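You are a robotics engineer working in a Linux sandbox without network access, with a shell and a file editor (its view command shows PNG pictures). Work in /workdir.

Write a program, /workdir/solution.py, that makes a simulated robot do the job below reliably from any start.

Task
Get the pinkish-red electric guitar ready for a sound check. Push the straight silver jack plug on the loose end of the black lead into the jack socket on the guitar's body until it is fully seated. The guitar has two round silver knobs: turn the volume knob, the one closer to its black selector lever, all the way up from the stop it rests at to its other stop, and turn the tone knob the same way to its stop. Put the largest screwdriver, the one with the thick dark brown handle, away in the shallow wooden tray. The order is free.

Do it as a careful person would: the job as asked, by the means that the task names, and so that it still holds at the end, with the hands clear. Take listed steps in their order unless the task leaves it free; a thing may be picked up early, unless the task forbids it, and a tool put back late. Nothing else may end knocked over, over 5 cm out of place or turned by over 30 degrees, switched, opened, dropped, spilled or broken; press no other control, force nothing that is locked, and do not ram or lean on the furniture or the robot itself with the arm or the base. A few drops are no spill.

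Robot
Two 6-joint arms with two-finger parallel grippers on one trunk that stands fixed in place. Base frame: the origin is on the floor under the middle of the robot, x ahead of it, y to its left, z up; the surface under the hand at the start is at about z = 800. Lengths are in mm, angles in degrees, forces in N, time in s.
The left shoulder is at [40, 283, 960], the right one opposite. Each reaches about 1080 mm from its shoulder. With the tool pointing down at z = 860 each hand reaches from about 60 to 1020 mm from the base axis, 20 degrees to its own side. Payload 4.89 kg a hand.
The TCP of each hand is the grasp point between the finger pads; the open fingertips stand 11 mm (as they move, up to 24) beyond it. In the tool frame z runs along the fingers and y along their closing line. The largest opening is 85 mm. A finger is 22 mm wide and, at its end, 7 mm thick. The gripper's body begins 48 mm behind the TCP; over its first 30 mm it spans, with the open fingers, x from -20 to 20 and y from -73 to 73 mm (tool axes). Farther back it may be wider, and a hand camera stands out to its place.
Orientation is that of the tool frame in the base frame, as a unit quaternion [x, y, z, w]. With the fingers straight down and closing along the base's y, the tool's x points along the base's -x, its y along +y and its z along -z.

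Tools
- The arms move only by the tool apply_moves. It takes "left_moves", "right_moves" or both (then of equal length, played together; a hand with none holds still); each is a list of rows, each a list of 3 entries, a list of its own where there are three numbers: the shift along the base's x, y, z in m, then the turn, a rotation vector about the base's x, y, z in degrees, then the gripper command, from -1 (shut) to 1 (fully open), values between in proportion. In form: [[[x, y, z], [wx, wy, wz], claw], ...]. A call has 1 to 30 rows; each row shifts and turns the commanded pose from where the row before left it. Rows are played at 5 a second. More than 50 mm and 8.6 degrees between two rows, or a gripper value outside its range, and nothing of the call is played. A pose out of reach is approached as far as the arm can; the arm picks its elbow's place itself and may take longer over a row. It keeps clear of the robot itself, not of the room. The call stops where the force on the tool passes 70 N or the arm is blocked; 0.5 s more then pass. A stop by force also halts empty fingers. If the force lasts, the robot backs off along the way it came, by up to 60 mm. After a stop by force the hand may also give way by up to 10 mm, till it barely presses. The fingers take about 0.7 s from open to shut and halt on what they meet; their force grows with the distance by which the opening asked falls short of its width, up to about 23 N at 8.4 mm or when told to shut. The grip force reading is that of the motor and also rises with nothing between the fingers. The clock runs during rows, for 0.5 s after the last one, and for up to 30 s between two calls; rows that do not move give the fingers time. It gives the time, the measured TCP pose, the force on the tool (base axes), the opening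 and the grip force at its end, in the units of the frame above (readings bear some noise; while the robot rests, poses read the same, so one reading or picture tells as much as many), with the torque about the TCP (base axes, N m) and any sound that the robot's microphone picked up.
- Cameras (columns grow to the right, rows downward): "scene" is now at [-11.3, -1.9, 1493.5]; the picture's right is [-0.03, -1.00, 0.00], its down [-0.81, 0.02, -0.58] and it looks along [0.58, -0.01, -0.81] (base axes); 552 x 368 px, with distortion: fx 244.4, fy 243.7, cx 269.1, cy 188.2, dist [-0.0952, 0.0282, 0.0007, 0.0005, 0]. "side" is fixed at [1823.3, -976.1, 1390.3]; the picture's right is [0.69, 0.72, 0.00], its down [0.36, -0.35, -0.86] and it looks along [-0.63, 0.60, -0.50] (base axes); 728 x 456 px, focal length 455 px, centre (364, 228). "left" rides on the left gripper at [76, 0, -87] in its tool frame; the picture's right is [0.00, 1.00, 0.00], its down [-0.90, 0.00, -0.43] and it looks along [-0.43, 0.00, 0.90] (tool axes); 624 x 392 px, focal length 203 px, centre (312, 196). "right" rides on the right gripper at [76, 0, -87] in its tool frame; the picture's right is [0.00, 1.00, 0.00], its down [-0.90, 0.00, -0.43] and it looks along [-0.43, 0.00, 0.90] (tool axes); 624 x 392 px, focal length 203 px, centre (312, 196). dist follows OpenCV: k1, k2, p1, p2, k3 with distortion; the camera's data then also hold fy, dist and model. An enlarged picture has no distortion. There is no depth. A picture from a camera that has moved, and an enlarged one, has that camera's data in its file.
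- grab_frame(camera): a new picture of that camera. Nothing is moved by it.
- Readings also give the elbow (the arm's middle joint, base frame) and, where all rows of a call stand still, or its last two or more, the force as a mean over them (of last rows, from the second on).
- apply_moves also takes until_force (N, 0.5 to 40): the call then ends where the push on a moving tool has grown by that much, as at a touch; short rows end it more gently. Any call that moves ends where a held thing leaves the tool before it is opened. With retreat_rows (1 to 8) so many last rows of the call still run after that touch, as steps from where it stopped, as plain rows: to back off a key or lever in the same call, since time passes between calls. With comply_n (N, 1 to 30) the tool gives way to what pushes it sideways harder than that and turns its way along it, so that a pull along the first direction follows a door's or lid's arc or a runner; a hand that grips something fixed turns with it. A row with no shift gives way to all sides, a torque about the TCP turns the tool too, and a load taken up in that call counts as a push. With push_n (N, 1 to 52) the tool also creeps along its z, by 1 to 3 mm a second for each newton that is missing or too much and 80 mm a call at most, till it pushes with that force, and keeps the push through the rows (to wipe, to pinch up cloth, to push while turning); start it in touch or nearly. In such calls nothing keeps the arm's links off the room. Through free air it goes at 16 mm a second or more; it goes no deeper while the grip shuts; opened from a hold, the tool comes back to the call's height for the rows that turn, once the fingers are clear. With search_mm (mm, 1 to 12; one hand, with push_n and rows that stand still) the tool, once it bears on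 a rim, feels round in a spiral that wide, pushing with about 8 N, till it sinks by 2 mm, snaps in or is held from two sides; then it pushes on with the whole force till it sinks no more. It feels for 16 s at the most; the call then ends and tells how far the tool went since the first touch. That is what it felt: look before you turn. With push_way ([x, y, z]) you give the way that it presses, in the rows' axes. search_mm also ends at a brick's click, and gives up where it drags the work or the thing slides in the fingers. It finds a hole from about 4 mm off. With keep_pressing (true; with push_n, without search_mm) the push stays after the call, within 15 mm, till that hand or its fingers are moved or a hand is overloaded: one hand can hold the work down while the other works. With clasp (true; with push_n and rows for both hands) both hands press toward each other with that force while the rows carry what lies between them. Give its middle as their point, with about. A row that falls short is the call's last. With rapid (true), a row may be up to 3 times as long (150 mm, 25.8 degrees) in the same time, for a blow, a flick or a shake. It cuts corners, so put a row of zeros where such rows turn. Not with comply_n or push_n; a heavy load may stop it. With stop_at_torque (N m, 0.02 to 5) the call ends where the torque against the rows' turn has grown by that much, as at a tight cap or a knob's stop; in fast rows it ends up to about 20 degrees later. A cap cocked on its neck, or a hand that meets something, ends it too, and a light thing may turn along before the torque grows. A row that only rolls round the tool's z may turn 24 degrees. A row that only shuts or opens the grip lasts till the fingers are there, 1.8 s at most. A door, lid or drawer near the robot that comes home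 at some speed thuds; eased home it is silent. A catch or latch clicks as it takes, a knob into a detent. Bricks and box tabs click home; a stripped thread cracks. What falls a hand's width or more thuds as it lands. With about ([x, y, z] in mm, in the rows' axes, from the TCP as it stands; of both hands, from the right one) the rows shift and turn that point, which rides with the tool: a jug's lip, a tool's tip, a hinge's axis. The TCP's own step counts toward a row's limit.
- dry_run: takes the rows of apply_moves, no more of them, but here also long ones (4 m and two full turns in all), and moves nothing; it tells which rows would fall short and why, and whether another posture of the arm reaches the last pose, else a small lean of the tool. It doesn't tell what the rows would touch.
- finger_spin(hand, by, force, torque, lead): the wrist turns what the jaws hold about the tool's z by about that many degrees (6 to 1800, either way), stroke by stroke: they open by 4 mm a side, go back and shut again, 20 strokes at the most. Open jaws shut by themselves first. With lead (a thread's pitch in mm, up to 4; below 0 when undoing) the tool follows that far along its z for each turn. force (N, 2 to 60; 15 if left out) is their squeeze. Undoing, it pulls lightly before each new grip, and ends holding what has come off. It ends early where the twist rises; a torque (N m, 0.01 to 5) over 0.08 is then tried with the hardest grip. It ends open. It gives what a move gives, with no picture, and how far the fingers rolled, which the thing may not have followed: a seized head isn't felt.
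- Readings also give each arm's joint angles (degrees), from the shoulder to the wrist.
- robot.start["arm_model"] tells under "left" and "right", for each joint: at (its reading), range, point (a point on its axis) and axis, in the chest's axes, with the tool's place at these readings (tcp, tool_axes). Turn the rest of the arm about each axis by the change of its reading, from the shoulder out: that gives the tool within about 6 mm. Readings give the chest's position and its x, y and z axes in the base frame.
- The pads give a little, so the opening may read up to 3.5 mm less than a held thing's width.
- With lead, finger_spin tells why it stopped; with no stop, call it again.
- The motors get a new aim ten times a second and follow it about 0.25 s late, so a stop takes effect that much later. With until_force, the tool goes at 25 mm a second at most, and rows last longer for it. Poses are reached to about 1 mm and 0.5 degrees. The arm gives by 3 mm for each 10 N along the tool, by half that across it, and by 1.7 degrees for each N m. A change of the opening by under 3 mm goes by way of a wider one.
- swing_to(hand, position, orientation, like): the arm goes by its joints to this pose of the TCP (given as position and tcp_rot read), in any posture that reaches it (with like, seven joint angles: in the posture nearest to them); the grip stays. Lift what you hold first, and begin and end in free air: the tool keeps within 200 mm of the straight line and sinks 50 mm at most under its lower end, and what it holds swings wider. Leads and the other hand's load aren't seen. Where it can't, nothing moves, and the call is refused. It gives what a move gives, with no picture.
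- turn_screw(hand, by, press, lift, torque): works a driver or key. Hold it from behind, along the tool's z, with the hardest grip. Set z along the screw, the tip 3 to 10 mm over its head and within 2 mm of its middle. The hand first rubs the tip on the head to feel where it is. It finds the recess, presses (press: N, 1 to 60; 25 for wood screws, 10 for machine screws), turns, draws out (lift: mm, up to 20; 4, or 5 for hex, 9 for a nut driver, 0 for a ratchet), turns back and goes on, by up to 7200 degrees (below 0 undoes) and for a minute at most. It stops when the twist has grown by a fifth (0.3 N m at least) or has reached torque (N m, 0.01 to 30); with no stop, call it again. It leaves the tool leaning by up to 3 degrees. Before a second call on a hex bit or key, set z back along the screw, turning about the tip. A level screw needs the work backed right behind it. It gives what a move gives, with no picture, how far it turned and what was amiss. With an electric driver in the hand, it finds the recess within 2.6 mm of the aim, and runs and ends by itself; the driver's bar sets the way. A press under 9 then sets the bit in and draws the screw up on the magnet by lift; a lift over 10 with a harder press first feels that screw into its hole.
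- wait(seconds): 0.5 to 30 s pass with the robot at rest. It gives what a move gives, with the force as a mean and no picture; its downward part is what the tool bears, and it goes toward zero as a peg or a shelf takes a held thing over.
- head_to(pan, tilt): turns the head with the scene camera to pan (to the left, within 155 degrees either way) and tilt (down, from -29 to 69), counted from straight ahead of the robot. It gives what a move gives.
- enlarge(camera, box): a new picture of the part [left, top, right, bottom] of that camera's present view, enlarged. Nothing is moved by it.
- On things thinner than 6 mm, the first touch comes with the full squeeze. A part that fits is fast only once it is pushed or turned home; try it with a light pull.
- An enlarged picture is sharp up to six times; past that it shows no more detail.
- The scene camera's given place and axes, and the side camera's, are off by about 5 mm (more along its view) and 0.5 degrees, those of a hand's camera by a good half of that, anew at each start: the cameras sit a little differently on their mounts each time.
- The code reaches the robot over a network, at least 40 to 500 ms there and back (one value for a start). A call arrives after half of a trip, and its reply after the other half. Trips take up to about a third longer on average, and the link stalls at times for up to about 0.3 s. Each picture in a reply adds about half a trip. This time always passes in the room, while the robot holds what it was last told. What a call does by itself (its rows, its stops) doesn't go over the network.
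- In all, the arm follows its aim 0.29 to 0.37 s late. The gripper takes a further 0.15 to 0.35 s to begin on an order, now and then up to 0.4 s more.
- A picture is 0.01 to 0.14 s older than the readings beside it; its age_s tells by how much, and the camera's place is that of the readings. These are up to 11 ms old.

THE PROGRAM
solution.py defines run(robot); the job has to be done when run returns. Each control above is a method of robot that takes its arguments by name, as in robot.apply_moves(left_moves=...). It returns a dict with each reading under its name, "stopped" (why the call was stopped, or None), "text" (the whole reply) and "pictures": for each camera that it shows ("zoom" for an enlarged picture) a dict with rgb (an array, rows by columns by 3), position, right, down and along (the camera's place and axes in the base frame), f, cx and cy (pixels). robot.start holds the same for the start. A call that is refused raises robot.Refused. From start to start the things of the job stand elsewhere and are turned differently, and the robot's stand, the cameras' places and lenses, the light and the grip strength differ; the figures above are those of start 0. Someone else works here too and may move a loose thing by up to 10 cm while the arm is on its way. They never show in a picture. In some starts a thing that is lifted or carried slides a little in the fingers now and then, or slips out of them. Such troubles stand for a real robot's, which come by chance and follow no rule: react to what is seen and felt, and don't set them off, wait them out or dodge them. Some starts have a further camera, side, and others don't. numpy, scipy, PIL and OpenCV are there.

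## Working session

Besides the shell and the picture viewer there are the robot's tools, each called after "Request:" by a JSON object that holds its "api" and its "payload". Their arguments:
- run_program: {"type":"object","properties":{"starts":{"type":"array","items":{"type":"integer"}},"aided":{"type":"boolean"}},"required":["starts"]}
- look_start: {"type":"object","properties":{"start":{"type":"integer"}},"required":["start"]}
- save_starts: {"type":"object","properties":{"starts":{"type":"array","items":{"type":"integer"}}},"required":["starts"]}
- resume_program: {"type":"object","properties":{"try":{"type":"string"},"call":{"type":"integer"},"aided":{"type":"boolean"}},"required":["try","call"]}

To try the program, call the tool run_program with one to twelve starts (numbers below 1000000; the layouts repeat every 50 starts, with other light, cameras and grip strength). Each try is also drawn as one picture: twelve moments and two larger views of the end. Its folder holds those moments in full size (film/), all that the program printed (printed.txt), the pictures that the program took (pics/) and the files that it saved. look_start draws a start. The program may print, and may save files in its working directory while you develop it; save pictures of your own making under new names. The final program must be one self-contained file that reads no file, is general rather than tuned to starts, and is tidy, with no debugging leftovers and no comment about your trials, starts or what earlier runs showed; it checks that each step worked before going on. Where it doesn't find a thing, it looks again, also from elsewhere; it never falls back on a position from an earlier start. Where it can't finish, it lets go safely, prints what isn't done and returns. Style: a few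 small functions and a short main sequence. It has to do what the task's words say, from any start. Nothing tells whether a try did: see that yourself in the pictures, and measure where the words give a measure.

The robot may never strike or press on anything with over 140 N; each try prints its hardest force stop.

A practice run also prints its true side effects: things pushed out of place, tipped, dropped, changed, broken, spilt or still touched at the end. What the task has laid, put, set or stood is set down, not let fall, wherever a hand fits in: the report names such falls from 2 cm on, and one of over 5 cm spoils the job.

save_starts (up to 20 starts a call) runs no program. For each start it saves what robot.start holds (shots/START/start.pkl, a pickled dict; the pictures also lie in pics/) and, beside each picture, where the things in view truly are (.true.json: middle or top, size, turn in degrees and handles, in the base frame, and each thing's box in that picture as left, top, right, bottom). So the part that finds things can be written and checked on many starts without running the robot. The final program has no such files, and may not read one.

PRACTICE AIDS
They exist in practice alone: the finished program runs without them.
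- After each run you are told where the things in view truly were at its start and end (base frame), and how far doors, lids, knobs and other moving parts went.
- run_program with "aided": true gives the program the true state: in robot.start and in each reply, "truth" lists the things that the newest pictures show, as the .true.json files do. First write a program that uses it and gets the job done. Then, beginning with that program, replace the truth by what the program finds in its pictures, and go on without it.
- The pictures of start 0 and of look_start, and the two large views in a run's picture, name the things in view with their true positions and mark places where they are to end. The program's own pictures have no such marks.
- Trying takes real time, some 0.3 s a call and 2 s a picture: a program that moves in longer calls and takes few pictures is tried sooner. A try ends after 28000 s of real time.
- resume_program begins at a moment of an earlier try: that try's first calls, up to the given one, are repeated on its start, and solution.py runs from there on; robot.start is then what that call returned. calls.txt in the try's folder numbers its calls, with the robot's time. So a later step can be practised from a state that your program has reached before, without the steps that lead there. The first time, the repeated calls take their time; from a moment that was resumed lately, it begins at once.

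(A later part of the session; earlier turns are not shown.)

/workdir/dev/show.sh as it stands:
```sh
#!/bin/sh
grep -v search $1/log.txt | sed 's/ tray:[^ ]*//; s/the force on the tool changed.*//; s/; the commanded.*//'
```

Request:
{"api": "run_program", "payload": {"starts": [23,24], "aided": true}}

```text
start 23: the program ran to its end; ended at 743 s after 291 calls; force stops 1, the hardest at 70 N; side effects: guitar jack was dropped, not set down; picture: runs/017_start23/film.png
truly, at the start (base frame, mm): straight jack plug middle [652.0, -400.0, 806.0], turned -90.0 degrees; electric guitar middle [1166.0, -198.0, 829.0], turned -30.0 degrees; guitar volume knob middle [798.0, -99.0, 853.0], turned to 0.0 degrees (shut 0.0, open 300.0); guitar tone knob middle [770.0, -83.0, 853.0], turned to 150.0 degrees (shut 0.0, open 300.0); large screwdriver middle [920.0, -318.0, 817.0], turned 24.0 degrees; parts tray top [531.0, 153.0, 804.0], turned 180.0 degrees; parts tray middle [531.0, 153.0, 820.0], turned 180.0 degrees; hex key middle [483.0, 191.0, 806.0], turned -177.0 degrees; bit case clasp middle [824.0, -398.0, 815.0], turned to -0.0 degrees (shut 90.0, open 0.0); narrow slotted bit middle [762.0, -498.0, 807.0], turned -107.0 degrees; bit case lid middle [811.0, -441.0, 805.0], turned to 0.0 degrees (shut 180.0, open 0.0); small cross-head bit middle [776.0, -503.0, 807.0], turned -107.0 degrees; wide slotted bit middle [790.0, -507.0, 807.0], turned -107.0 degrees; bit case middle [790.0, -509.0, 809.0], turned -107.0 degrees; large cross-head bit middle [805.0, -512.0, 807.0], turned -107.0 degrees; diagonal pliers middle [892.0, -378.0, 805.0], turned -131.0 degrees
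truly, at the end (base frame, mm): straight jack plug middle [766.0, -34.0, 850.0], turned -123.0 degrees; electric guitar middle [1166.0, -198.0, 829.0], turned -30.0 degrees; guitar volume knob middle [798.0, -99.0, 853.0], turned to 0.0 degrees (shut 0.0, open 300.0); guitar tone knob middle [770.0, -83.0, 853.0], turned to 150.0 degrees (shut 0.0, open 300.0); large screwdriver middle [920.0, -318.0, 817.0], turned 24.0 degrees; parts tray top [531.0, 153.0, 804.0], turned 180.0 degrees; pickup selector switch middle [827.0, -113.0, 858.0], turned to -28.0 degrees (shut -28.0, open 28.0); neck pickup middle [997.0, -103.0, 848.0], slid to -0.0 (shut -3.0, open 2.0); parts tray middle [531.0, 153.0, 820.0], turned 180.0 degrees; bit case clasp middle [824.0, -398.0, 815.0], turned to -0.0 degrees (shut 90.0, open 0.0); diagonal pliers middle [892.0, -378.0, 805.0], turned -131.0 degrees; sanding block middle [730.0, 660.0, 815.0], turned -10.0 degrees; hex key middle [483.0, 191.0, 806.0], turned -177.0 degrees; diagonal pliers handle middle [910.0, -407.0, 805.0], turned to 0.0 degrees (shut 0.0, open -24.0); guitar tuner middle [1039.0, -334.0, 808.0], turned -60.0 degrees; bit case lid middle [811.0, -441.0, 805.0], turned to 0.0 degrees (shut 180.0, open 0.0)
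truly, parts that move: guitar volume knob turns from 0 (shut) to 300 (open) degrees: 0 at the start, 0 to 0 on the way, 0 at the end; guitar tone knob turns from 0 (shut) to 300 (open) degrees: 150 at the start, 150 to 150 on the way, 150 at the end; bit case clasp turns from 90 (shut) to 0 (open) degrees: -0 at the start, -0 to -0 on the way, -0 at the end; bit case lid turns from 180 (shut) to 0 (open) degrees: 0 at the start, 0 to 0 on the way, 0 at the end; diagonal pliers handle turns from 0 (shut) to -24 (open) degrees: 0 at the start, 0 to 0 on the way, 0 at the end; pickup selector switch turns from -28 (shut) to 28 (open) degrees: -28 at the start, -28 to -28 on the way, -28 at the end; neck pickup slides from -3 (shut) to 2 (open) mm: -0 at the start, -0 to -0 on the way, -0 at the end; tuner key slides from 0 (shut) to 2 (open) mm: -0 at the start, -0 to -0 on the way, -0 at the end
While plugging the lead in: TEST DROP 0.5 [704.0, -207.0, 807.0] -105.0 90
While plugging the lead in: the jack plug has slipped out
While plugging the lead in: TEST DROP 0.75 [722.0, -97.0, 850.0] -109.0 93
While plugging the lead in: TEST DROP 1.0 [766.0, -34.0, 850.0] -123.0 91
While plugging the lead in: the right hand cannot reach [789. -50. 915.]
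While plugging the lead in: the right hand cannot reach [783. -51. 950.]
While plugging the lead in: stopped in row 2 (right hand): the force on the tool passed its limit at 70 N (the readings are from after the stop); the commanded 
While plugging the lead in: the right hand cannot reach [766. -36. 950.]
While plugging the lead in: the right hand cannot reach [785. -46. 922.]
While plugging the lead in: the right hand cannot reach [780. -48. 950.]

start 24: the program ran to its end; ended at 824 s after 310 calls; force stops 0; side effects: guitar jack was dropped, not set down; picture: runs/017_start24/film.png
truly, at the start (base frame, mm): straight jack plug middle [602.0, -300.0, 806.0], turned -90.0 degrees; electric guitar middle [1116.0, -98.0, 829.0], turned -30.0 degrees; guitar volume knob middle [748.0, 1.0, 853.0], turned to 0.0 degrees (shut 0.0, open 300.0); guitar tone knob middle [720.0, 17.0, 853.0], turned to 150.0 degrees (shut 0.0, open 300.0); large screwdriver middle [870.0, -218.0, 817.0], turned 24.0 degrees; parts tray top [447.0, 257.0, 804.0], turned -20.0 degrees; hex key middle [479.0, 205.0, 806.0], turned -16.0 degrees; bit case clasp middle [774.0, -298.0, 815.0], turned to -0.0 degrees (shut 90.0, open 0.0); parts tray middle [447.0, 257.0, 820.0], turned -20.0 degrees; narrow slotted bit middle [712.0, -398.0, 807.0], turned -107.0 degrees; bit case lid middle [761.0, -341.0, 805.0], turned to 0.0 degrees (shut 180.0, open 0.0); small cross-head bit middle [726.0, -403.0, 807.0], turned -107.0 degrees; wide slotted bit middle [741.0, -407.0, 807.0], turned -107.0 degrees; bit case middle [740.0, -409.0, 809.0], turned -107.0 degrees; large cross-head bit middle [755.0, -412.0, 807.0], turned -107.0 degrees; hex bit middle [769.0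, -416.0, 807.0], turned -107.0 degrees
truly, at the end (base frame, mm): straight jack plug middle [696.0, -1.0, 850.0], turned -113.0 degrees; electric guitar middle [1116.0, -98.0, 829.0], turned -30.0 degrees; guitar volume knob middle [748.0, 1.0, 853.0], turned to 0.0 degrees (shut 0.0, open 300.0); guitar tone knob middle [720.0, 17.0, 853.0], turned to 150.0 degrees (shut 0.0, open 300.0); large screwdriver middle [870.0, -218.0, 817.0], turned 24.0 degrees; parts tray top [447.0, 257.0, 804.0], turned -20.0 degrees; pickup selector switch middle [778.0, -13.0, 858.0], turned to -28.0 degrees (shut -28.0, open 28.0); neck pickup middle [947.0, -3.0, 848.0], slid to -0.0 (shut -3.0, open 2.0); bit case clasp middle [774.0, -298.0, 815.0], turned to -0.0 degrees (shut 90.0, open 0.0); diagonal pliers middle [843.0, -278.0, 805.0], turned -131.0 degrees; hex key middle [479.0, 205.0, 806.0], turned -16.0 degrees; diagonal pliers handle middle [860.0, -307.0, 805.0], turned to 0.0 degrees (shut 0.0, open -24.0); bit case lid middle [761.0, -341.0, 805.0], turned to 0.0 degrees (shut 180.0, open 0.0); guitar tuner middle [989.0, -234.0, 808.0], turned -60.0 degrees; volume pot on its jig middle [720.0, -670.0, 816.0], turned -90.0 degrees; parts tray middle [447.0, 257.0, 820.0], turned -20.0 degrees
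truly, parts that move: guitar volume knob turns from 0 (shut) to 300 (open) degrees: 0 at the start, 0 to 0 on the way, 0 at the end; guitar tone knob turns from 0 (shut) to 300 (open) degrees: 150 at the start, 150 to 150 on the way, 150 at the end; bit case clasp turns from 90 (shut) to 0 (open) degrees: -0 at the start, -0 to -0 on the way, -0 at the end; bit case lid turns from 180 (shut) to 0 (open) degrees: 0 at the start, 0 to 0 on the way, 0 at the end; pickup selector switch turns from -28 (shut) to 28 (open) degrees: -28 at the start, -28 to -28 on the way, -28 at the end; diagonal pliers handle turns from 0 (shut) to -24 (open) degrees: 0 at the start, 0 to 0 on the way, 0 at the end; neck pickup slides from -3 (shut) to 2 (open) mm: -0 at the start, -0 to -0 on the way, -0 at the end; tuner key slides from 0 (shut) to 2 (open) mm: -0 at the start, -0 to -0 on the way, -0 at the end
While plugging the lead in: TEST DROP 0.5 [663.0, -106.0, 807.0] -108.0 90
While plugging the lead in: TEST DROP 0.75 [696.0, -1.0, 850.0] -113.0 92
While plugging the lead in: the jack plug is not where it was expected
While plugging the lead in: the jack plug is not where it was expected
While plugging the lead in: the jack plug is not where it was expected
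While plugging the lead in: the left hand cannot reach [720. -11. 909.]
While plugging the lead in: the jack plug is not where it was expected
While plugging the lead in: the jack plug is not where it was expected
While plugging the lead in: the jack plug is not where it was expected
While plugging the lead in: the jack plug is not where it was expected
```

```bash
cd /workdir; f(){ sed 's/ sd:[^ ]*//; s/ tray:[^ ]*//; s/ v0 t150//; s/the force on the tool.*//; s/; the commanded.*//; s/ Mz[^ ]*//; s/ stops so far: 1//' | cut -c1-140; }; grep -B9 "cannot reach \[789" runs/017_start23/log.txt | f; grep -B4 "limit at 70" runs/017_start23/log.txt | f | head -6; echo; grep -B4 "not where" runs/017_start24/log.txt | f | head -12; ls runs/017_start24/d*still* runs/017_start23/d*still*
```

```text
   search jack plu 120 0.73[788.8,-49.0,806.5,147.7] 0.39[780.9,-44.0,806.5,327.2] 0.9s
198 r move<travel t521 [790.1,-49.2,885.7] F[0.4,-0.3,0.2] w84.9/0.1 
   search jack plu 120 0.77[782.1,-44.9,836.9,146.3] 0.73[760.4,-30.4,806.5,146.1] 1.1s
200 r move<pick_plug t525 [787.5,-49.8,908.6] F[-0.6,-0.4,0.6] w30.6/0.0 
201 r move<pick_plug t526 [786.3,-50.3,908.8] F[0.3,0.5,-0.8] w30.6/0.2 
202 r move<pick_plug t528 [785.1,-50.5,908.8] F[-0.2,-0.4,-0.5] w30.6/0.1 
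203 r move<pick_plug t529 [784.2,-51.1,908.8] F[0.2,-0.4,0.6] w30.6/0.1 
204 r move<pick_plug t530 [783.1,-51.1,909.8] F[-0.3,-0.1,-0.7] w30.6/0.2 
205 r move<pick_plug t532 [783.4,-51.3,909.7] F[1.0,1.1,-0.4] w30.6/0.1 
PRINT While plugging the lead in: the right hand cannot reach [789. -50. 915.]
   search jack plu 120 0.77[791.3,-49.5,806.5,146.3] 0.72[789.6,-48.3,806.5,146.4] 0.7s
239 r move<travel t625 [790.4,-49.2,886.6] F[-0.4,-1.0,-0.7] w84.9/0.1 
   search jack plu 120 0.77[759.7,-30.5,806.5,146.6] 0.74[782.5,-45.5,834.9,146.5] 0.7s
241 r move<pick_plug t629 [767.1,-36.1,883.3] F[0.2,0.4,-0.3] w30.0/0.1 
242 r move<pick_plug t630 [766.2,-35.9,868.4] F[1.0,0.0,-0.2] w30.0/0.0 , the hardest at 70 N stopped in row 2 (right hand): 
PRINT While plugging the lead in: stopped in row 2 (right hand): 

109 l move<controls_view t265 [719.6,18.0,938.5] F[-0.3,0.1,0.9] w85.0/0.2 
   search knobs an 30 0.95[722.0,16.5,859.0,331.2] 0.73[750.0,1.0,859.0,326.9] 1.4s
111 l move<travel t272 [702.8,-12.3,966.5] F[-0.5,-0.8,-0.4] w85.0/0.1 
   search jack plu 120 0.59[703.1,-3.2,844.8,156.6] 0.45[707.5,-1.8,806.5,328.0] 1.0s
PRINT While plugging the lead in: the jack plug is not where it was expected
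--
134 l move<controls_view t342 [717.7,17.2,938.5] F[-0.5,0.3,0.9] w85.0/0.0 
   search knobs an 30 0.95[721.9,16.5,859.0,331.1] 0.73[749.8,1.0,859.0,326.9] 1.8s
136 l move<travel t350 [700.1,-2.8,1005.7] F[-0.6,0.2,-0.6] w85.0/0.0 
   search jack plu 120 0.58[716.1,-9.0,806.5,156.4] 0.45[815.3,72.9,848.5,104.0] 1.2s
PRINT While plugging the lead in: the jack plug is not where it was expected
--
runs/017_start23/d035_still_there.pkl
runs/017_start23/d077_still_there.pkl
runs/017_start23/d115_still_there.pkl
runs/017_start23/d157_still_there.pkl
runs/017_start24/d035_still_there.pkl
runs/017_start24/d077_still_there.pkl
```

View /workdir/runs/017_start23/film.png

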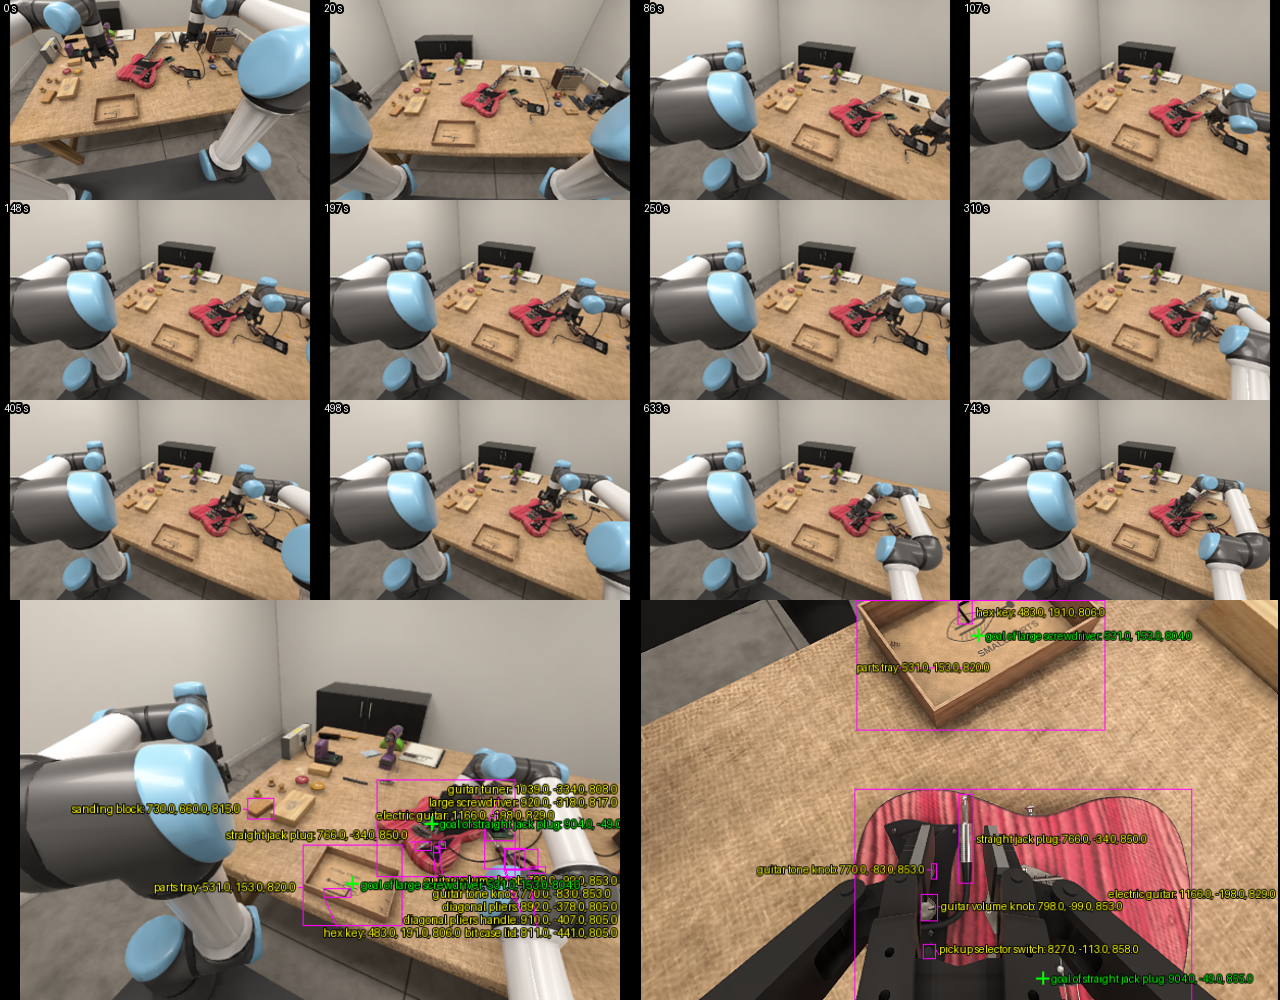

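```bash
cd /workdir; for s in 009_start7 010_start9; do echo $s; awk '/^[lr] /{w=$0; sub(/.* w /,"",w); split(w,a," "); if(pw>31&&pw<35&&a[1]<20){print pp; print p; print $0}; pw=a[1]; pp=p; p=$0}' runs/$s/log.txt | sed 's/plug:[^ ]* [^ ]* [^ ]*//; s/tray:.*//; s/Fz [^ ]*//' | cut -c1-120 | head -12; done; grep -l "left the tool" runs/*/log.txt | tr '\n' ' '
```

```text
009_start7
r gri t 13.0 [782.4, -334.7, 828.2] [24.0, -0.0]  w 33.3 28.9 |  sd:[820, -318, 817]/24/12 
r go  t 14.7 [781.2, -335.9, 900.7] [24.0, -0.0]  w 33.3 29.6 |  sd:[819, -319, 889]/24/12 
r go  t 17.1 [668.3, -203.6, 900.3] [46.0, -0.0]  w 0.1 22.1 |  sd:[755, -241, 833]/35/15 
r go  t 53.4 [569.5, -399.7, 824.1] [-0.0, 45.0]  w 33.9 0.0 |  sd:[435, 108, 821]/90/13 
r go  t 54.3 [568.3, -399.6, 825.1] [-0.0, 45.0]  w 33.9 0.0 |  sd:[435, 108, 821]/90/13 
r gri t 55.8 [568.1, -400.5, 825.1] [-0.0, 45.0]  w 12.7 29.0 |  sd:[435, 108, 821]/90/13 
010_start9
r go  t 19.3 [831.7, -235.3, 827.9] [24.0, 0.0]  w 48.0 0.0 |  sd:[870, -218, 817]/24/13 
r gri t 20.8 [831.7, -235.3, 828.1] [24.0, 0.0]  w 33.1 43.4 |  sd:[870, -218, 817]/24/13 
r go  t 22.5 [832.3, -235.0, 900.0] [24.0, 0.0]  w 0.0 1.9 |  sd:[876, -217, 817]/23/13 
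r go  t 40.4 [499.6, -115.9, 900.1] [60.0, 0.0]  w 33.3 44.3 |  sd:[520, -79, 889]/61/12 
r go  t 41.4 [498.6, -115.6, 899.8] [60.0, 0.0]  w 33.3 43.8 |  sd:[519, -79, 888]/61/12 
r go  t 43.9 [497.3, -116.5, 859.4] [60.0, 0.0]  w 0.0 32.1 |  sd:[521, -76, 817]/59/13 
l go  t 60.8 [498.0, -110.1, 827.3] [59.0, 0.0]  w 48.2 0.0 |  sd:[521, -76, 817]/59/13 
l gri t 62.4 [498.1, -110.1, 827.3] [59.0, 0.0]  w 33.1 44.4 |  sd:[519, -74, 817]/59/13 
l go  t 64.1 [498.9, -113.7, 898.5] [59.0, 0.0]  w 0.0 27.8 |  sd:[520, -73, 817]/59/13 
r go  t 113.5 [618.2, -299.9, 824.2] [0.0, 45.0]  w 34.4 0.6 |  sd:[577, 415, 821]/-2/13 
r go  t 114.4 [619.3, -299.8, 825.4] [0.0, 45.0]  w 34.2 0.0 |  sd:[577, 415, 821]/-2/13 
r gri t 116.0 [619.3, -299.9, 825.3] [0.0, 45.0]  w 12.7 44.2 |  sd:[577, 415, 821]/-2/13 
runs/009_start7/log.txt runs/010_start9/log.txt runs/013_start3/log.txt runs/014_start20/log.txt runs/016_start25/log.txt 
```

```bash
cd /workdir; wc -l dev/main.py; cat dev/build.sh; sed -n 1,400p dev/main.py
```

```text
660 dev/main.py
#!/bin/sh
# usage: build.sh [extra.py]  (dev build) ; build.sh final
cd /workdir
if [ "$1" = final ]; then cp dev/main.py solution.py; else cat dev/main.py $1 dev/harness.py > solution.py; fi
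python3 -m py_compile solution.py
"""Sound check: screwdriver into the tray, both knobs to their stops, jack plug into the guitar.

Lengths are in mm, angles in degrees. A pose is [x, y, z, heading] in the base frame.
"""
from collections import namedtuple
from contextlib import suppress

import cv2
import numpy as np
from scipy.spatial.transform import Rotation

BENCH = 800.0
UP = np.array([0.0, 0.0, 1.0])


class Trouble(Exception):
    """A step did not work out."""


# ---------------------------------------------------------------- geometry

def nearest(angle, to, period=360):
    """The equivalent of an angle that lies nearest to another."""
    return to + (angle - to + period / 2) % period - period / 2


def attitude(yaw, pitch):
    """Fingers down and turned by yaw; pitch swings them towards the side of the hand's camera."""
    return Rotation.from_euler('ZY', [yaw, 180 + pitch], degrees=True)


def place(pose, points):
    """Base-frame places of a thing's own points, for one pose or an array of poses."""
    pose, (x, y, z) = np.float32(pose)[..., None, :], np.atleast_2d(np.float32(points)).T
    cos, sin = np.cos(np.radians(pose[..., 3])), np.sin(np.radians(pose[..., 3]))
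    return pose[..., :3] + np.stack([cos * x - sin * y, sin * x + cos * y, z + 0 * cos], -1)


def shifted(pose, point):
    """A pose moved to one of its own points."""
    return np.append(place(pose, point)[0], pose[3]).astype(float)


def grid(xs, ys, z=0):
    return [(x, y, z) for x in xs for y in ys]


def ring(centre, radius, count=12):
    turn = np.linspace(0, 2 * np.pi, count, endpoint=False)
    return list(np.add(centre, radius * np.stack([np.cos(turn), np.sin(turn), 0 * turn], -1)))


def tray_wall(z):
    return grid(np.linspace(-123, 123, 12), (-93, 93), z) + grid((-133, 133), np.linspace(-83, 83, 9), z)


# ---------------------------------------------------------------- what the things look like

# parts: (colour, weight, points) where a colour should (+) or should not (-) show.
# height: of the origin as the thing lies. core: the colour there. step, sweep: the search grid.
Shape = namedtuple('Shape', 'name height core step sweep parts')
Match = namedtuple('Match', 'score pose')
LIKELY, SURE = 0.4, 0.6

BUTT, MIDDLE, BLADE = (-70, 0, 0), (42, 0, 0), (155, 0, 0)
SCREWDRIVER = Shape('the large screwdriver', BENCH + 17, 'brown', 5, 360, [
    ('brown', 0.45, grid(range(-62, 20, 10), range(-9, 10, 3)) + grid((28, 36, 42), (-5, 0, 5))),
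    ('brown', 0.3, grid((-68, -66, 44, 46), (-4, 0, 4))),
    ('brown', -0.3, grid((-72, -70, 48, 50), (-4, 0, 4))),
    ('brown', -0.5, grid(range(-70, 80, 15), (-26, 26)) + grid((-90, 65, 80), (-12, 12))),
    ('silver', 0.3, grid((49, 53), (-6, 0, 6)) + grid(range(62, 130, 8), (-1, 1))),
    ('silver', -0.3, grid(range(64, 130, 8), (-4.5, 4.5)))])

TIP_LENGTH = 50
PLUG = Shape('the jack plug', BENCH + 6.5, 'silver', 3, 360, [
    ('silver', 0.3, grid(range(-15, 16, 6), (-3.5, 0, 3.5))),
    ('silver', 0.2, grid(range(21, 48, 3), (-1, 1))),
    ('black', 0.3, grid((-38, -34, -30, -26, -22), (-1.5, 1.5))),
    ('silver', 0.2, grid((-18.3, -17), (-3, 3)) + grid((46.5, 48), (-0.5, 0.5))),
    ('silver', -0.2, grid((-21, -19.7), (-3, 3)) + grid((49.5, 51), (-0.5, 0.5))),
    ('grey', -0.7, grid(range(-34, 20, 6), (-8, 8)) + grid(range(24, 62, 6), (-6, 6)) + grid((56, 62), (-2, 2)))])

# Socket, tone knob, volume knob and selector lever stand in a row, in that order.
TONE, VOLUME, SOCKET = (0, 0, 0), (32.2, 0, 0), (-28, -1.2, -11)
CONTROLS = Shape('the knobs and the socket', BENCH + 59, 'silver', 3, 360, [
    ('silver', 0.35, ring(TONE, 5) + ring(VOLUME, 5)),
    ('silver', -0.35, ring(TONE, 12) + ring(VOLUME, 12)),
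    ('light', 0.3, ring(TONE, 9, 24) + ring(VOLUME, 9, 24)),
    ('light', -0.3, ring(TONE, 10, 24) + ring(VOLUME, 10, 24)),
    ('silver', 0.3, ring(SOCKET, 3.9) + ring(SOCKET, 5.5)),
    ('silver', -0.3, ring(SOCKET, 2.6) + ring(SOCKET, 7.2)),
    ('pink', 0.15, grid(range(0, 70, 15), (-38, 38), -14))])

TRAY = Shape('the tray', BENCH, 'seen', 12, 180, [
    ('wood', 1.0, tray_wall(9) + tray_wall(22) + tray_wall(33)),
    ('wood', -0.5, tray_wall(-8) + tray_wall(48)),
    ('wood', -0.5, grid(range(-80, 81, 40), (-40, 0, 40), 4))])


# ---------------------------------------------------------------- pictures

def ramp(value, zero, one):
    return np.clip((value - zero) / (one - zero), 0, 1)


def colours(rgb):
    """Soft colour maps, judged against the bench cloth so that cast and exposure drop out."""
    log = np.log(cv2.GaussianBlur(rgb.astype(np.float32), (0, 0), 0.8) + 4)
    tint = np.dstack([log[..., 0] - log[..., 1], log[..., 1] - log[..., 2], log.mean(2)])
    cloth = (tint[..., 0] < 0.5) & (tint[..., 1] > 0.1) & (tint[..., 2] > 4.25)
    usual = np.median(tint[cloth], 0) if cloth.mean() > 0.03 else np.float32([0.18, 0.26, 5.0])
    red, yellow, light = np.moveaxis(tint - usual, 2, 0)
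    cool, bright = ramp(yellow, -0.06, -0.18), ramp(light, -0.8, -0.2)
    grey = cool * ramp(red, -0.02, -0.10)
    return {'grey': grey, 'silver': grey * bright, 'black': grey * (1 - bright), 'light': light,
            'pink': cool * ramp(red, 0.2, 0.3),
            'brown': cool * ramp(red, -0.09, -0.02) * ramp(red, 0.32, 0.22) * ramp(light, -0.1, -0.35),
            'wood': ramp(red, 0.04, 0.12) * ramp(yellow, -0.08, 0) * ramp(light, -0.1, -0.4),
            'cloth': ramp(np.hypot(red, yellow), 0.12, 0.06)}


class View:
    """A picture in which shapes are sought. Given a hand's opening, its own fingers are masked."""

    def __init__(self, picture, opening=None):
        self.picture = picture
        rows, columns = np.indices(picture['rgb'].shape[:2])
        seen = np.ones(rows.shape, bool)
        if opening is not None:
            across, down = abs(columns - picture['cx']) / picture['f'], (rows - picture['cy']) / picture['f'] - 0.11
            gap = 0.0037 * opening
            seen = (down < 0) | (across > gap + 0.2 + 1.5 * down) | ((across < gap) & (down < 0.6))
        self.maps = {name: np.float32(values * seen) for name, values in colours(picture['rgb']).items()}
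        self.maps['seen'] = np.float32(seen)

    def pixels(self, points):
        picture = self.picture
        axes = np.float32([picture['right'], picture['down'], picture['along']])
        x, y, depth = np.moveaxis(np.float32(points - picture['position']) @ axes.T, -1, 0)
        scale = picture['f'] / np.maximum(depth, 1)
        return np.float32([picture['cx'] + scale * x, picture['cy'] + scale * y])

    def mean(self, colour, points):
        """Mean of a colour over each row of points; thinned where most of the row is hidden."""
        means = [np.zeros(0)]
        for first in range(0, len(points), 20000):
            columns, rows = self.pixels(points[first:first + 20000])
            value, seen = (cv2.remap(self.maps[name], columns, rows, cv2.INTER_LINEAR) for name in (colour, 'seen'))
            means.append(value.mean(1) / np.maximum(seen.mean(1), 0.5))
        return np.concatenate(means)

    def score(self, shape, poses):
        return sum(weight * self.mean(colour, place(poses, points)) for colour, weight, points in shape.parts)

    def refine(self, shape, pose):
        """Shrink a cloud of poses onto the best match."""
        random = np.random.default_rng(0)
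        eye = np.append(self.picture['position'], 0)
        cloud = (pose + random.standard_normal((300, 4)) * [shape.step, shape.step, 0, 5]
                 + random.standard_normal((300, 1)) * 0.06 * (pose - eye) * [1, 1, 1, 0])
        for _ in range(20):
            best = cloud[np.argsort(-self.score(shape, cloud))[:40]]
            pose = best.mean(0)
            cloud = pose + 0.2 * random.standard_normal((300, 40)) @ (best - pose)
        return pose

    def settle(self, shape, pose):
        """Slide a pose along the line of sight to its usual height, unless it clearly lies on top of something."""
        sight = np.append(pose[:3] - self.picture['position'], 0)
        if pose[2] - shape.height > 0.1 * -sight[2]:
            return pose
        return pose + sight * (shape.height - pose[2]) / sight[2]

    def search(self, shape, centre, reach):
        """The best few distinct matches within reach of centre, best first."""
        offsets = np.arange(-reach, reach + 1, shape.step)
        spots = np.add(grid(offsets, offsets), centre[:3])
        spots = spots[self.mean(shape.core, spots[:, None] + ring((0, 0, 0), 1.5 * shape.step, 6)) > 0.45]
        poses = np.concatenate([np.c_[spots, np.full(len(spots), turn)] for turn in range(0, shape.sweep, 10)])
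        scores = np.concatenate([self.score(shape, some) for some in np.array_split(poses, 36)])
        matches = []
        while len(poses) and len(matches) < 5:
            pose = poses[np.argmax(scores)]
            fit = self.refine(shape, pose)
            matches.append(Match(self.score(shape, [fit])[0], self.settle(shape, fit)))
            apart = (np.hypot(*(poses - pose)[:, :2].T) > 8 * shape.step) | (np.cos(np.radians(poses[:, 3] - pose[3])) < 0)
            scores, poses = scores[apart], poses[apart]
        return sorted((match for match in matches if match.pose[2] < shape.height + 70), key=lambda match: -match.score)

    def find(self, shape, near, reach=120):
        """The pose of a thing that is expected near a place."""
        matches = self.search(shape, near, reach)
        if not matches or matches[0].score < SURE:
            raise Trouble(f'{shape.name} is not where it was expected')
        return matches[0].pose

    def pointer(self, controls, knob):
        """The direction of the dark line on a knob's dome, counted from the row of controls."""
        fit = self.refine(CONTROLS, controls)
        spokes = np.stack([place(fit, ring(knob + 2.7 * UP, radius, 180)) for radius in (5, 6, 7)], 1)
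        light = self.mean('light', spokes)
        return 2.0 * np.argmax(np.minimum(np.roll(light, 8), np.roll(light, -8)) - light)


def head_view(robot, point):
    """Turn the head to a point on the bench and enlarge what lies within some 300 mm of it."""
    eye = robot.start['pictures']['scene']
    sight = np.subtract(point[:3], eye['position'])
    robot.head_to(pan=np.degrees(np.arctan2(sight[1], sight[0])),
                  tilt=min(69, np.degrees(np.arctan2(-sight[2], np.hypot(*sight[:2])))))
    half = eye['f'] * np.array([330, 220]) / np.linalg.norm(sight)
    centre = np.array([eye['cx'], eye['cy']])
    box = np.round([*(centre - half), *(centre + half)]).tolist()
    return View(robot.enlarge(camera='scene', box=box)['pictures']['zoom'])


# ---------------------------------------------------------------- the arms

class Hand:
    """One arm with its gripper and camera."""
    OPEN, CLEAR, REACH, WRIST = 85, BENCH + 150, 860, 170

    def __init__(self, robot, side):
        self.robot, self.side, self.reply = robot, side, robot.start
        self.sign = 1 if side == 'left' else -1
        self.base = np.array([60, 420 * self.sign])
        self.opening = self.OPEN
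        self.way_back = []

    def read(self, name):
        return self.reply[f'{self.side}_{name}']

    def position(self):
        return np.array(self.read('position'), float)

    def angles(self):
        """Yaw, counted on as the wrist does, and pitch."""
        axes, joints = Rotation.from_quat(self.read('tcp_rot')).as_matrix(), self.read('joint angles')
        yaw, pitch = np.degrees([np.arctan2(-axes[0, 1], axes[1, 1]), np.arctan2(axes[2, 0], -axes[2, 2])])
        return nearest(yaw, (joints[6] - joints[0]) * self.sign), pitch

    def distance(self, pose):
        return np.linalg.norm(pose[:2] - self.base)

    def yaw_for(self, pose, turn=0, period=360, offset=0):
        """The yaw for a pose's heading plus turn that keeps the wrist nearest to offset from its middle."""
        x, y = pose[:2] - self.base
        middle = np.degrees(np.arctan2(y, x) + self.sign * np.arcsin(133 / max(np.hypot(x, y), 133)))
        return np.clip(nearest(pose[3] + turn, middle + offset, period), middle - self.WRIST, middle + self.WRIST)

    def play(self, steps, **options):
        """Play (shift, turn) steps; gives the reason if they were cut short."""
        rows = [[np.divide(shift, 1000).tolist(), list(turn), self.opening / 42.5 - 1] for shift, turn in steps]
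        for first in range(0, len(rows), 30):
            self.reply = self.robot.apply_moves(**{f'{self.side}_moves': rows[first:first + 30]}, **options)
            if self.reply['stopped']:
                break
        return self.reply['stopped']

    def steer(self, goal, yaw=None, pitch=None, step=35, **options):
        """Head straight for a pose; gives the reason if it stopped on the way."""
        start = self.angles()
        end = [now if wanted is None else wanted for now, wanted in zip(start, (yaw, pitch))]
        shift = goal[:3] - self.position()
        count = int(max(np.linalg.norm(shift) / step, np.linalg.norm(np.subtract(end, start)) / 7)) + 1
        turns = [attitude(*angles) for angles in np.linspace(start, end, count + 1)]
        turns[0] = Rotation.from_quat(self.read('tcp_rot'))
        return self.play([(shift / count, (after * before.inv()).as_rotvec(degrees=True))
                          for before, after in zip(turns, turns[1:])], **options)

    def move(self, goal, yaw=None, pitch=None, step=35, within=6.0):
        """Go to a pose through free air, correcting until it is reached within a tolerance."""
        for _ in range(6):
            if self.steer(goal, yaw, pitch, step):
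                raise Trouble(self.reply['stopped'])
            miss = np.linalg.norm(goal[:3] - self.position())
            if miss < within:
                return
        if miss > 6:
            raise Trouble(f'the {self.side} hand cannot reach {np.round(goal[:3])}')

    def rise(self, z, step=20):
        if self.position()[2] < z - 5:
            self.move(np.append(self.position()[:2], z), step=step)

    def travel(self, goal, yaw, pitch=0):
        """Go to a pose, over the top of whatever lies on the bench."""
        if not 280 < self.distance(goal) < self.REACH + 60:
            raise Trouble(f'{np.round(goal[:3])} is outside the working space of the {self.side} hand')
        if np.linalg.norm(goal[:2] - self.position()[:2]) > 40:
            self.rise(self.CLEAR)
            self.move(np.append(goal[:2], max(goal[2], self.CLEAR)), yaw, pitch)
        self.move(goal, yaw, pitch)

    def lower(self, z, force, step=4):
        """Go down to a height, or until something bears with that force; true if it did."""
        return bool(self.steer(np.append(self.position()[:2], z), step=step, until_force=force))

    def grip(self, opening):
        """Open or shut the fingers; gives the width at which they came to rest."""
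        self.opening = opening
        self.play([((0, 0, 0), (0, 0, 0))])
        return self.read('gripper_width')

    def holds(self):
        return self.opening == 0 and self.read('gripper_width') > 5

    def look(self, zoom=False):
        if zoom:
            picture = self.robot.enlarge(camera=self.side, box=[202, 127, 422, 265])['pictures']['zoom']
        else:
            picture = self.robot.grab_frame(camera=self.side)['pictures'][self.side]
        return View(picture, self.read('gripper_width'))

    def let_go(self):
        """Open the fingers, after taking a held thing back to where it can be laid down."""
        way_back, self.way_back = self.way_back, []
        if self.holds():
            for position, yaw, pitch in way_back[::-1]:
                self.rise(position[2])
                self.move(position, yaw, pitch, step=20)
            self.lower(BENCH, 4)
        if self.opening < 20:
            self.grip(self.read('gripper_width') + 12)

    def park(self):
        """Let go and get out of the way."""
        self.let_go()
        self.rise(self.CLEAR)
        self.opening = self.OPEN
        spot = np.array([450, 600 * self.sign, BENCH + 300])
        if np.linalg.norm(spot - self.position()) > 10:
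            self.travel(spot, 0)


# ---------------------------------------------------------------- finding things

class Rig:
    """The two hands, the head's latest views of the bench, and what is known about the knobs."""

    def __init__(self, robot):
        self.robot, self.hands, self.views = robot, [Hand(robot, 'right'), Hand(robot, 'left')], []
        self.volume_rest, self.knob_way = None, CLOCKWISE

    def park(self, but=None):
        for hand in self.hands:
            if hand is not but:
                hand.park()

    def survey(self):
        self.park()
        self.views = [(centre, head_view(self.robot, centre)) for centre in grid((480, 850), (-400, 0, 400), BENCH)]

    def nearest_hand(self, pose):
        return min(self.hands, key=lambda hand: hand.distance(pose))

    def sightings(self, shape):
        """Likely poses of a thing: as the head saw them, then as the hands see them from above."""
        matches = [match for (x, y, _), view in self.views for match in view.search(shape, (x, y, shape.height), 260)]
        for match in sorted(matches, key=lambda match: -match.score)[:4]:
            if match.score > LIKELY:
                yield match.pose
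        for hand in self.hands:
            for x, y, _ in grid((480, 680, 850), (150 * hand.sign, 480 * hand.sign)):
                self.park(but=hand)
                hand.travel(np.array([x, y, BENCH + 280]), 0)
                for match in hand.look().search(shape, (x, y, shape.height), 240)[:1]:
                    if match.score > SURE:
                        yield match.pose

    def find(self, shape, hand=None, **options):
        """A hand (the nearest, unless given) that now stands above a thing, and the thing's pose."""
        for guess in self.sightings(shape):
            finder = hand or self.nearest_hand(guess)
            self.park(but=finder)
            with suppress(Trouble):
                return finder, home_in(finder, shape, guess, **options)
        raise Trouble(f'{shape.name} cannot be found within reach')


def home_in(hand, shape, pose, turn=0, heights=(160, 80)):
    """Measure a thing with the hand's camera, from ever closer above it."""
    hand.opening = hand.OPEN
    for height in heights:
        hand.travel(pose[:3] + height * UP, hand.yaw_for(pose, turn, shape.sweep))
        pose = hand.look().find(shape, pose)
    return pose


def still_there(hand, shape, pose):
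    """A last look from between the open fingers."""
    if np.linalg.norm(hand.look().find(shape, pose, 12)[:2] - pose[:2]) > 12:
        raise Trouble(f'{shape.name} has been moved')


def still_held(hand, shape):
    if not hand.holds():
        raise Trouble(f'{shape.name} has slipped out')
```

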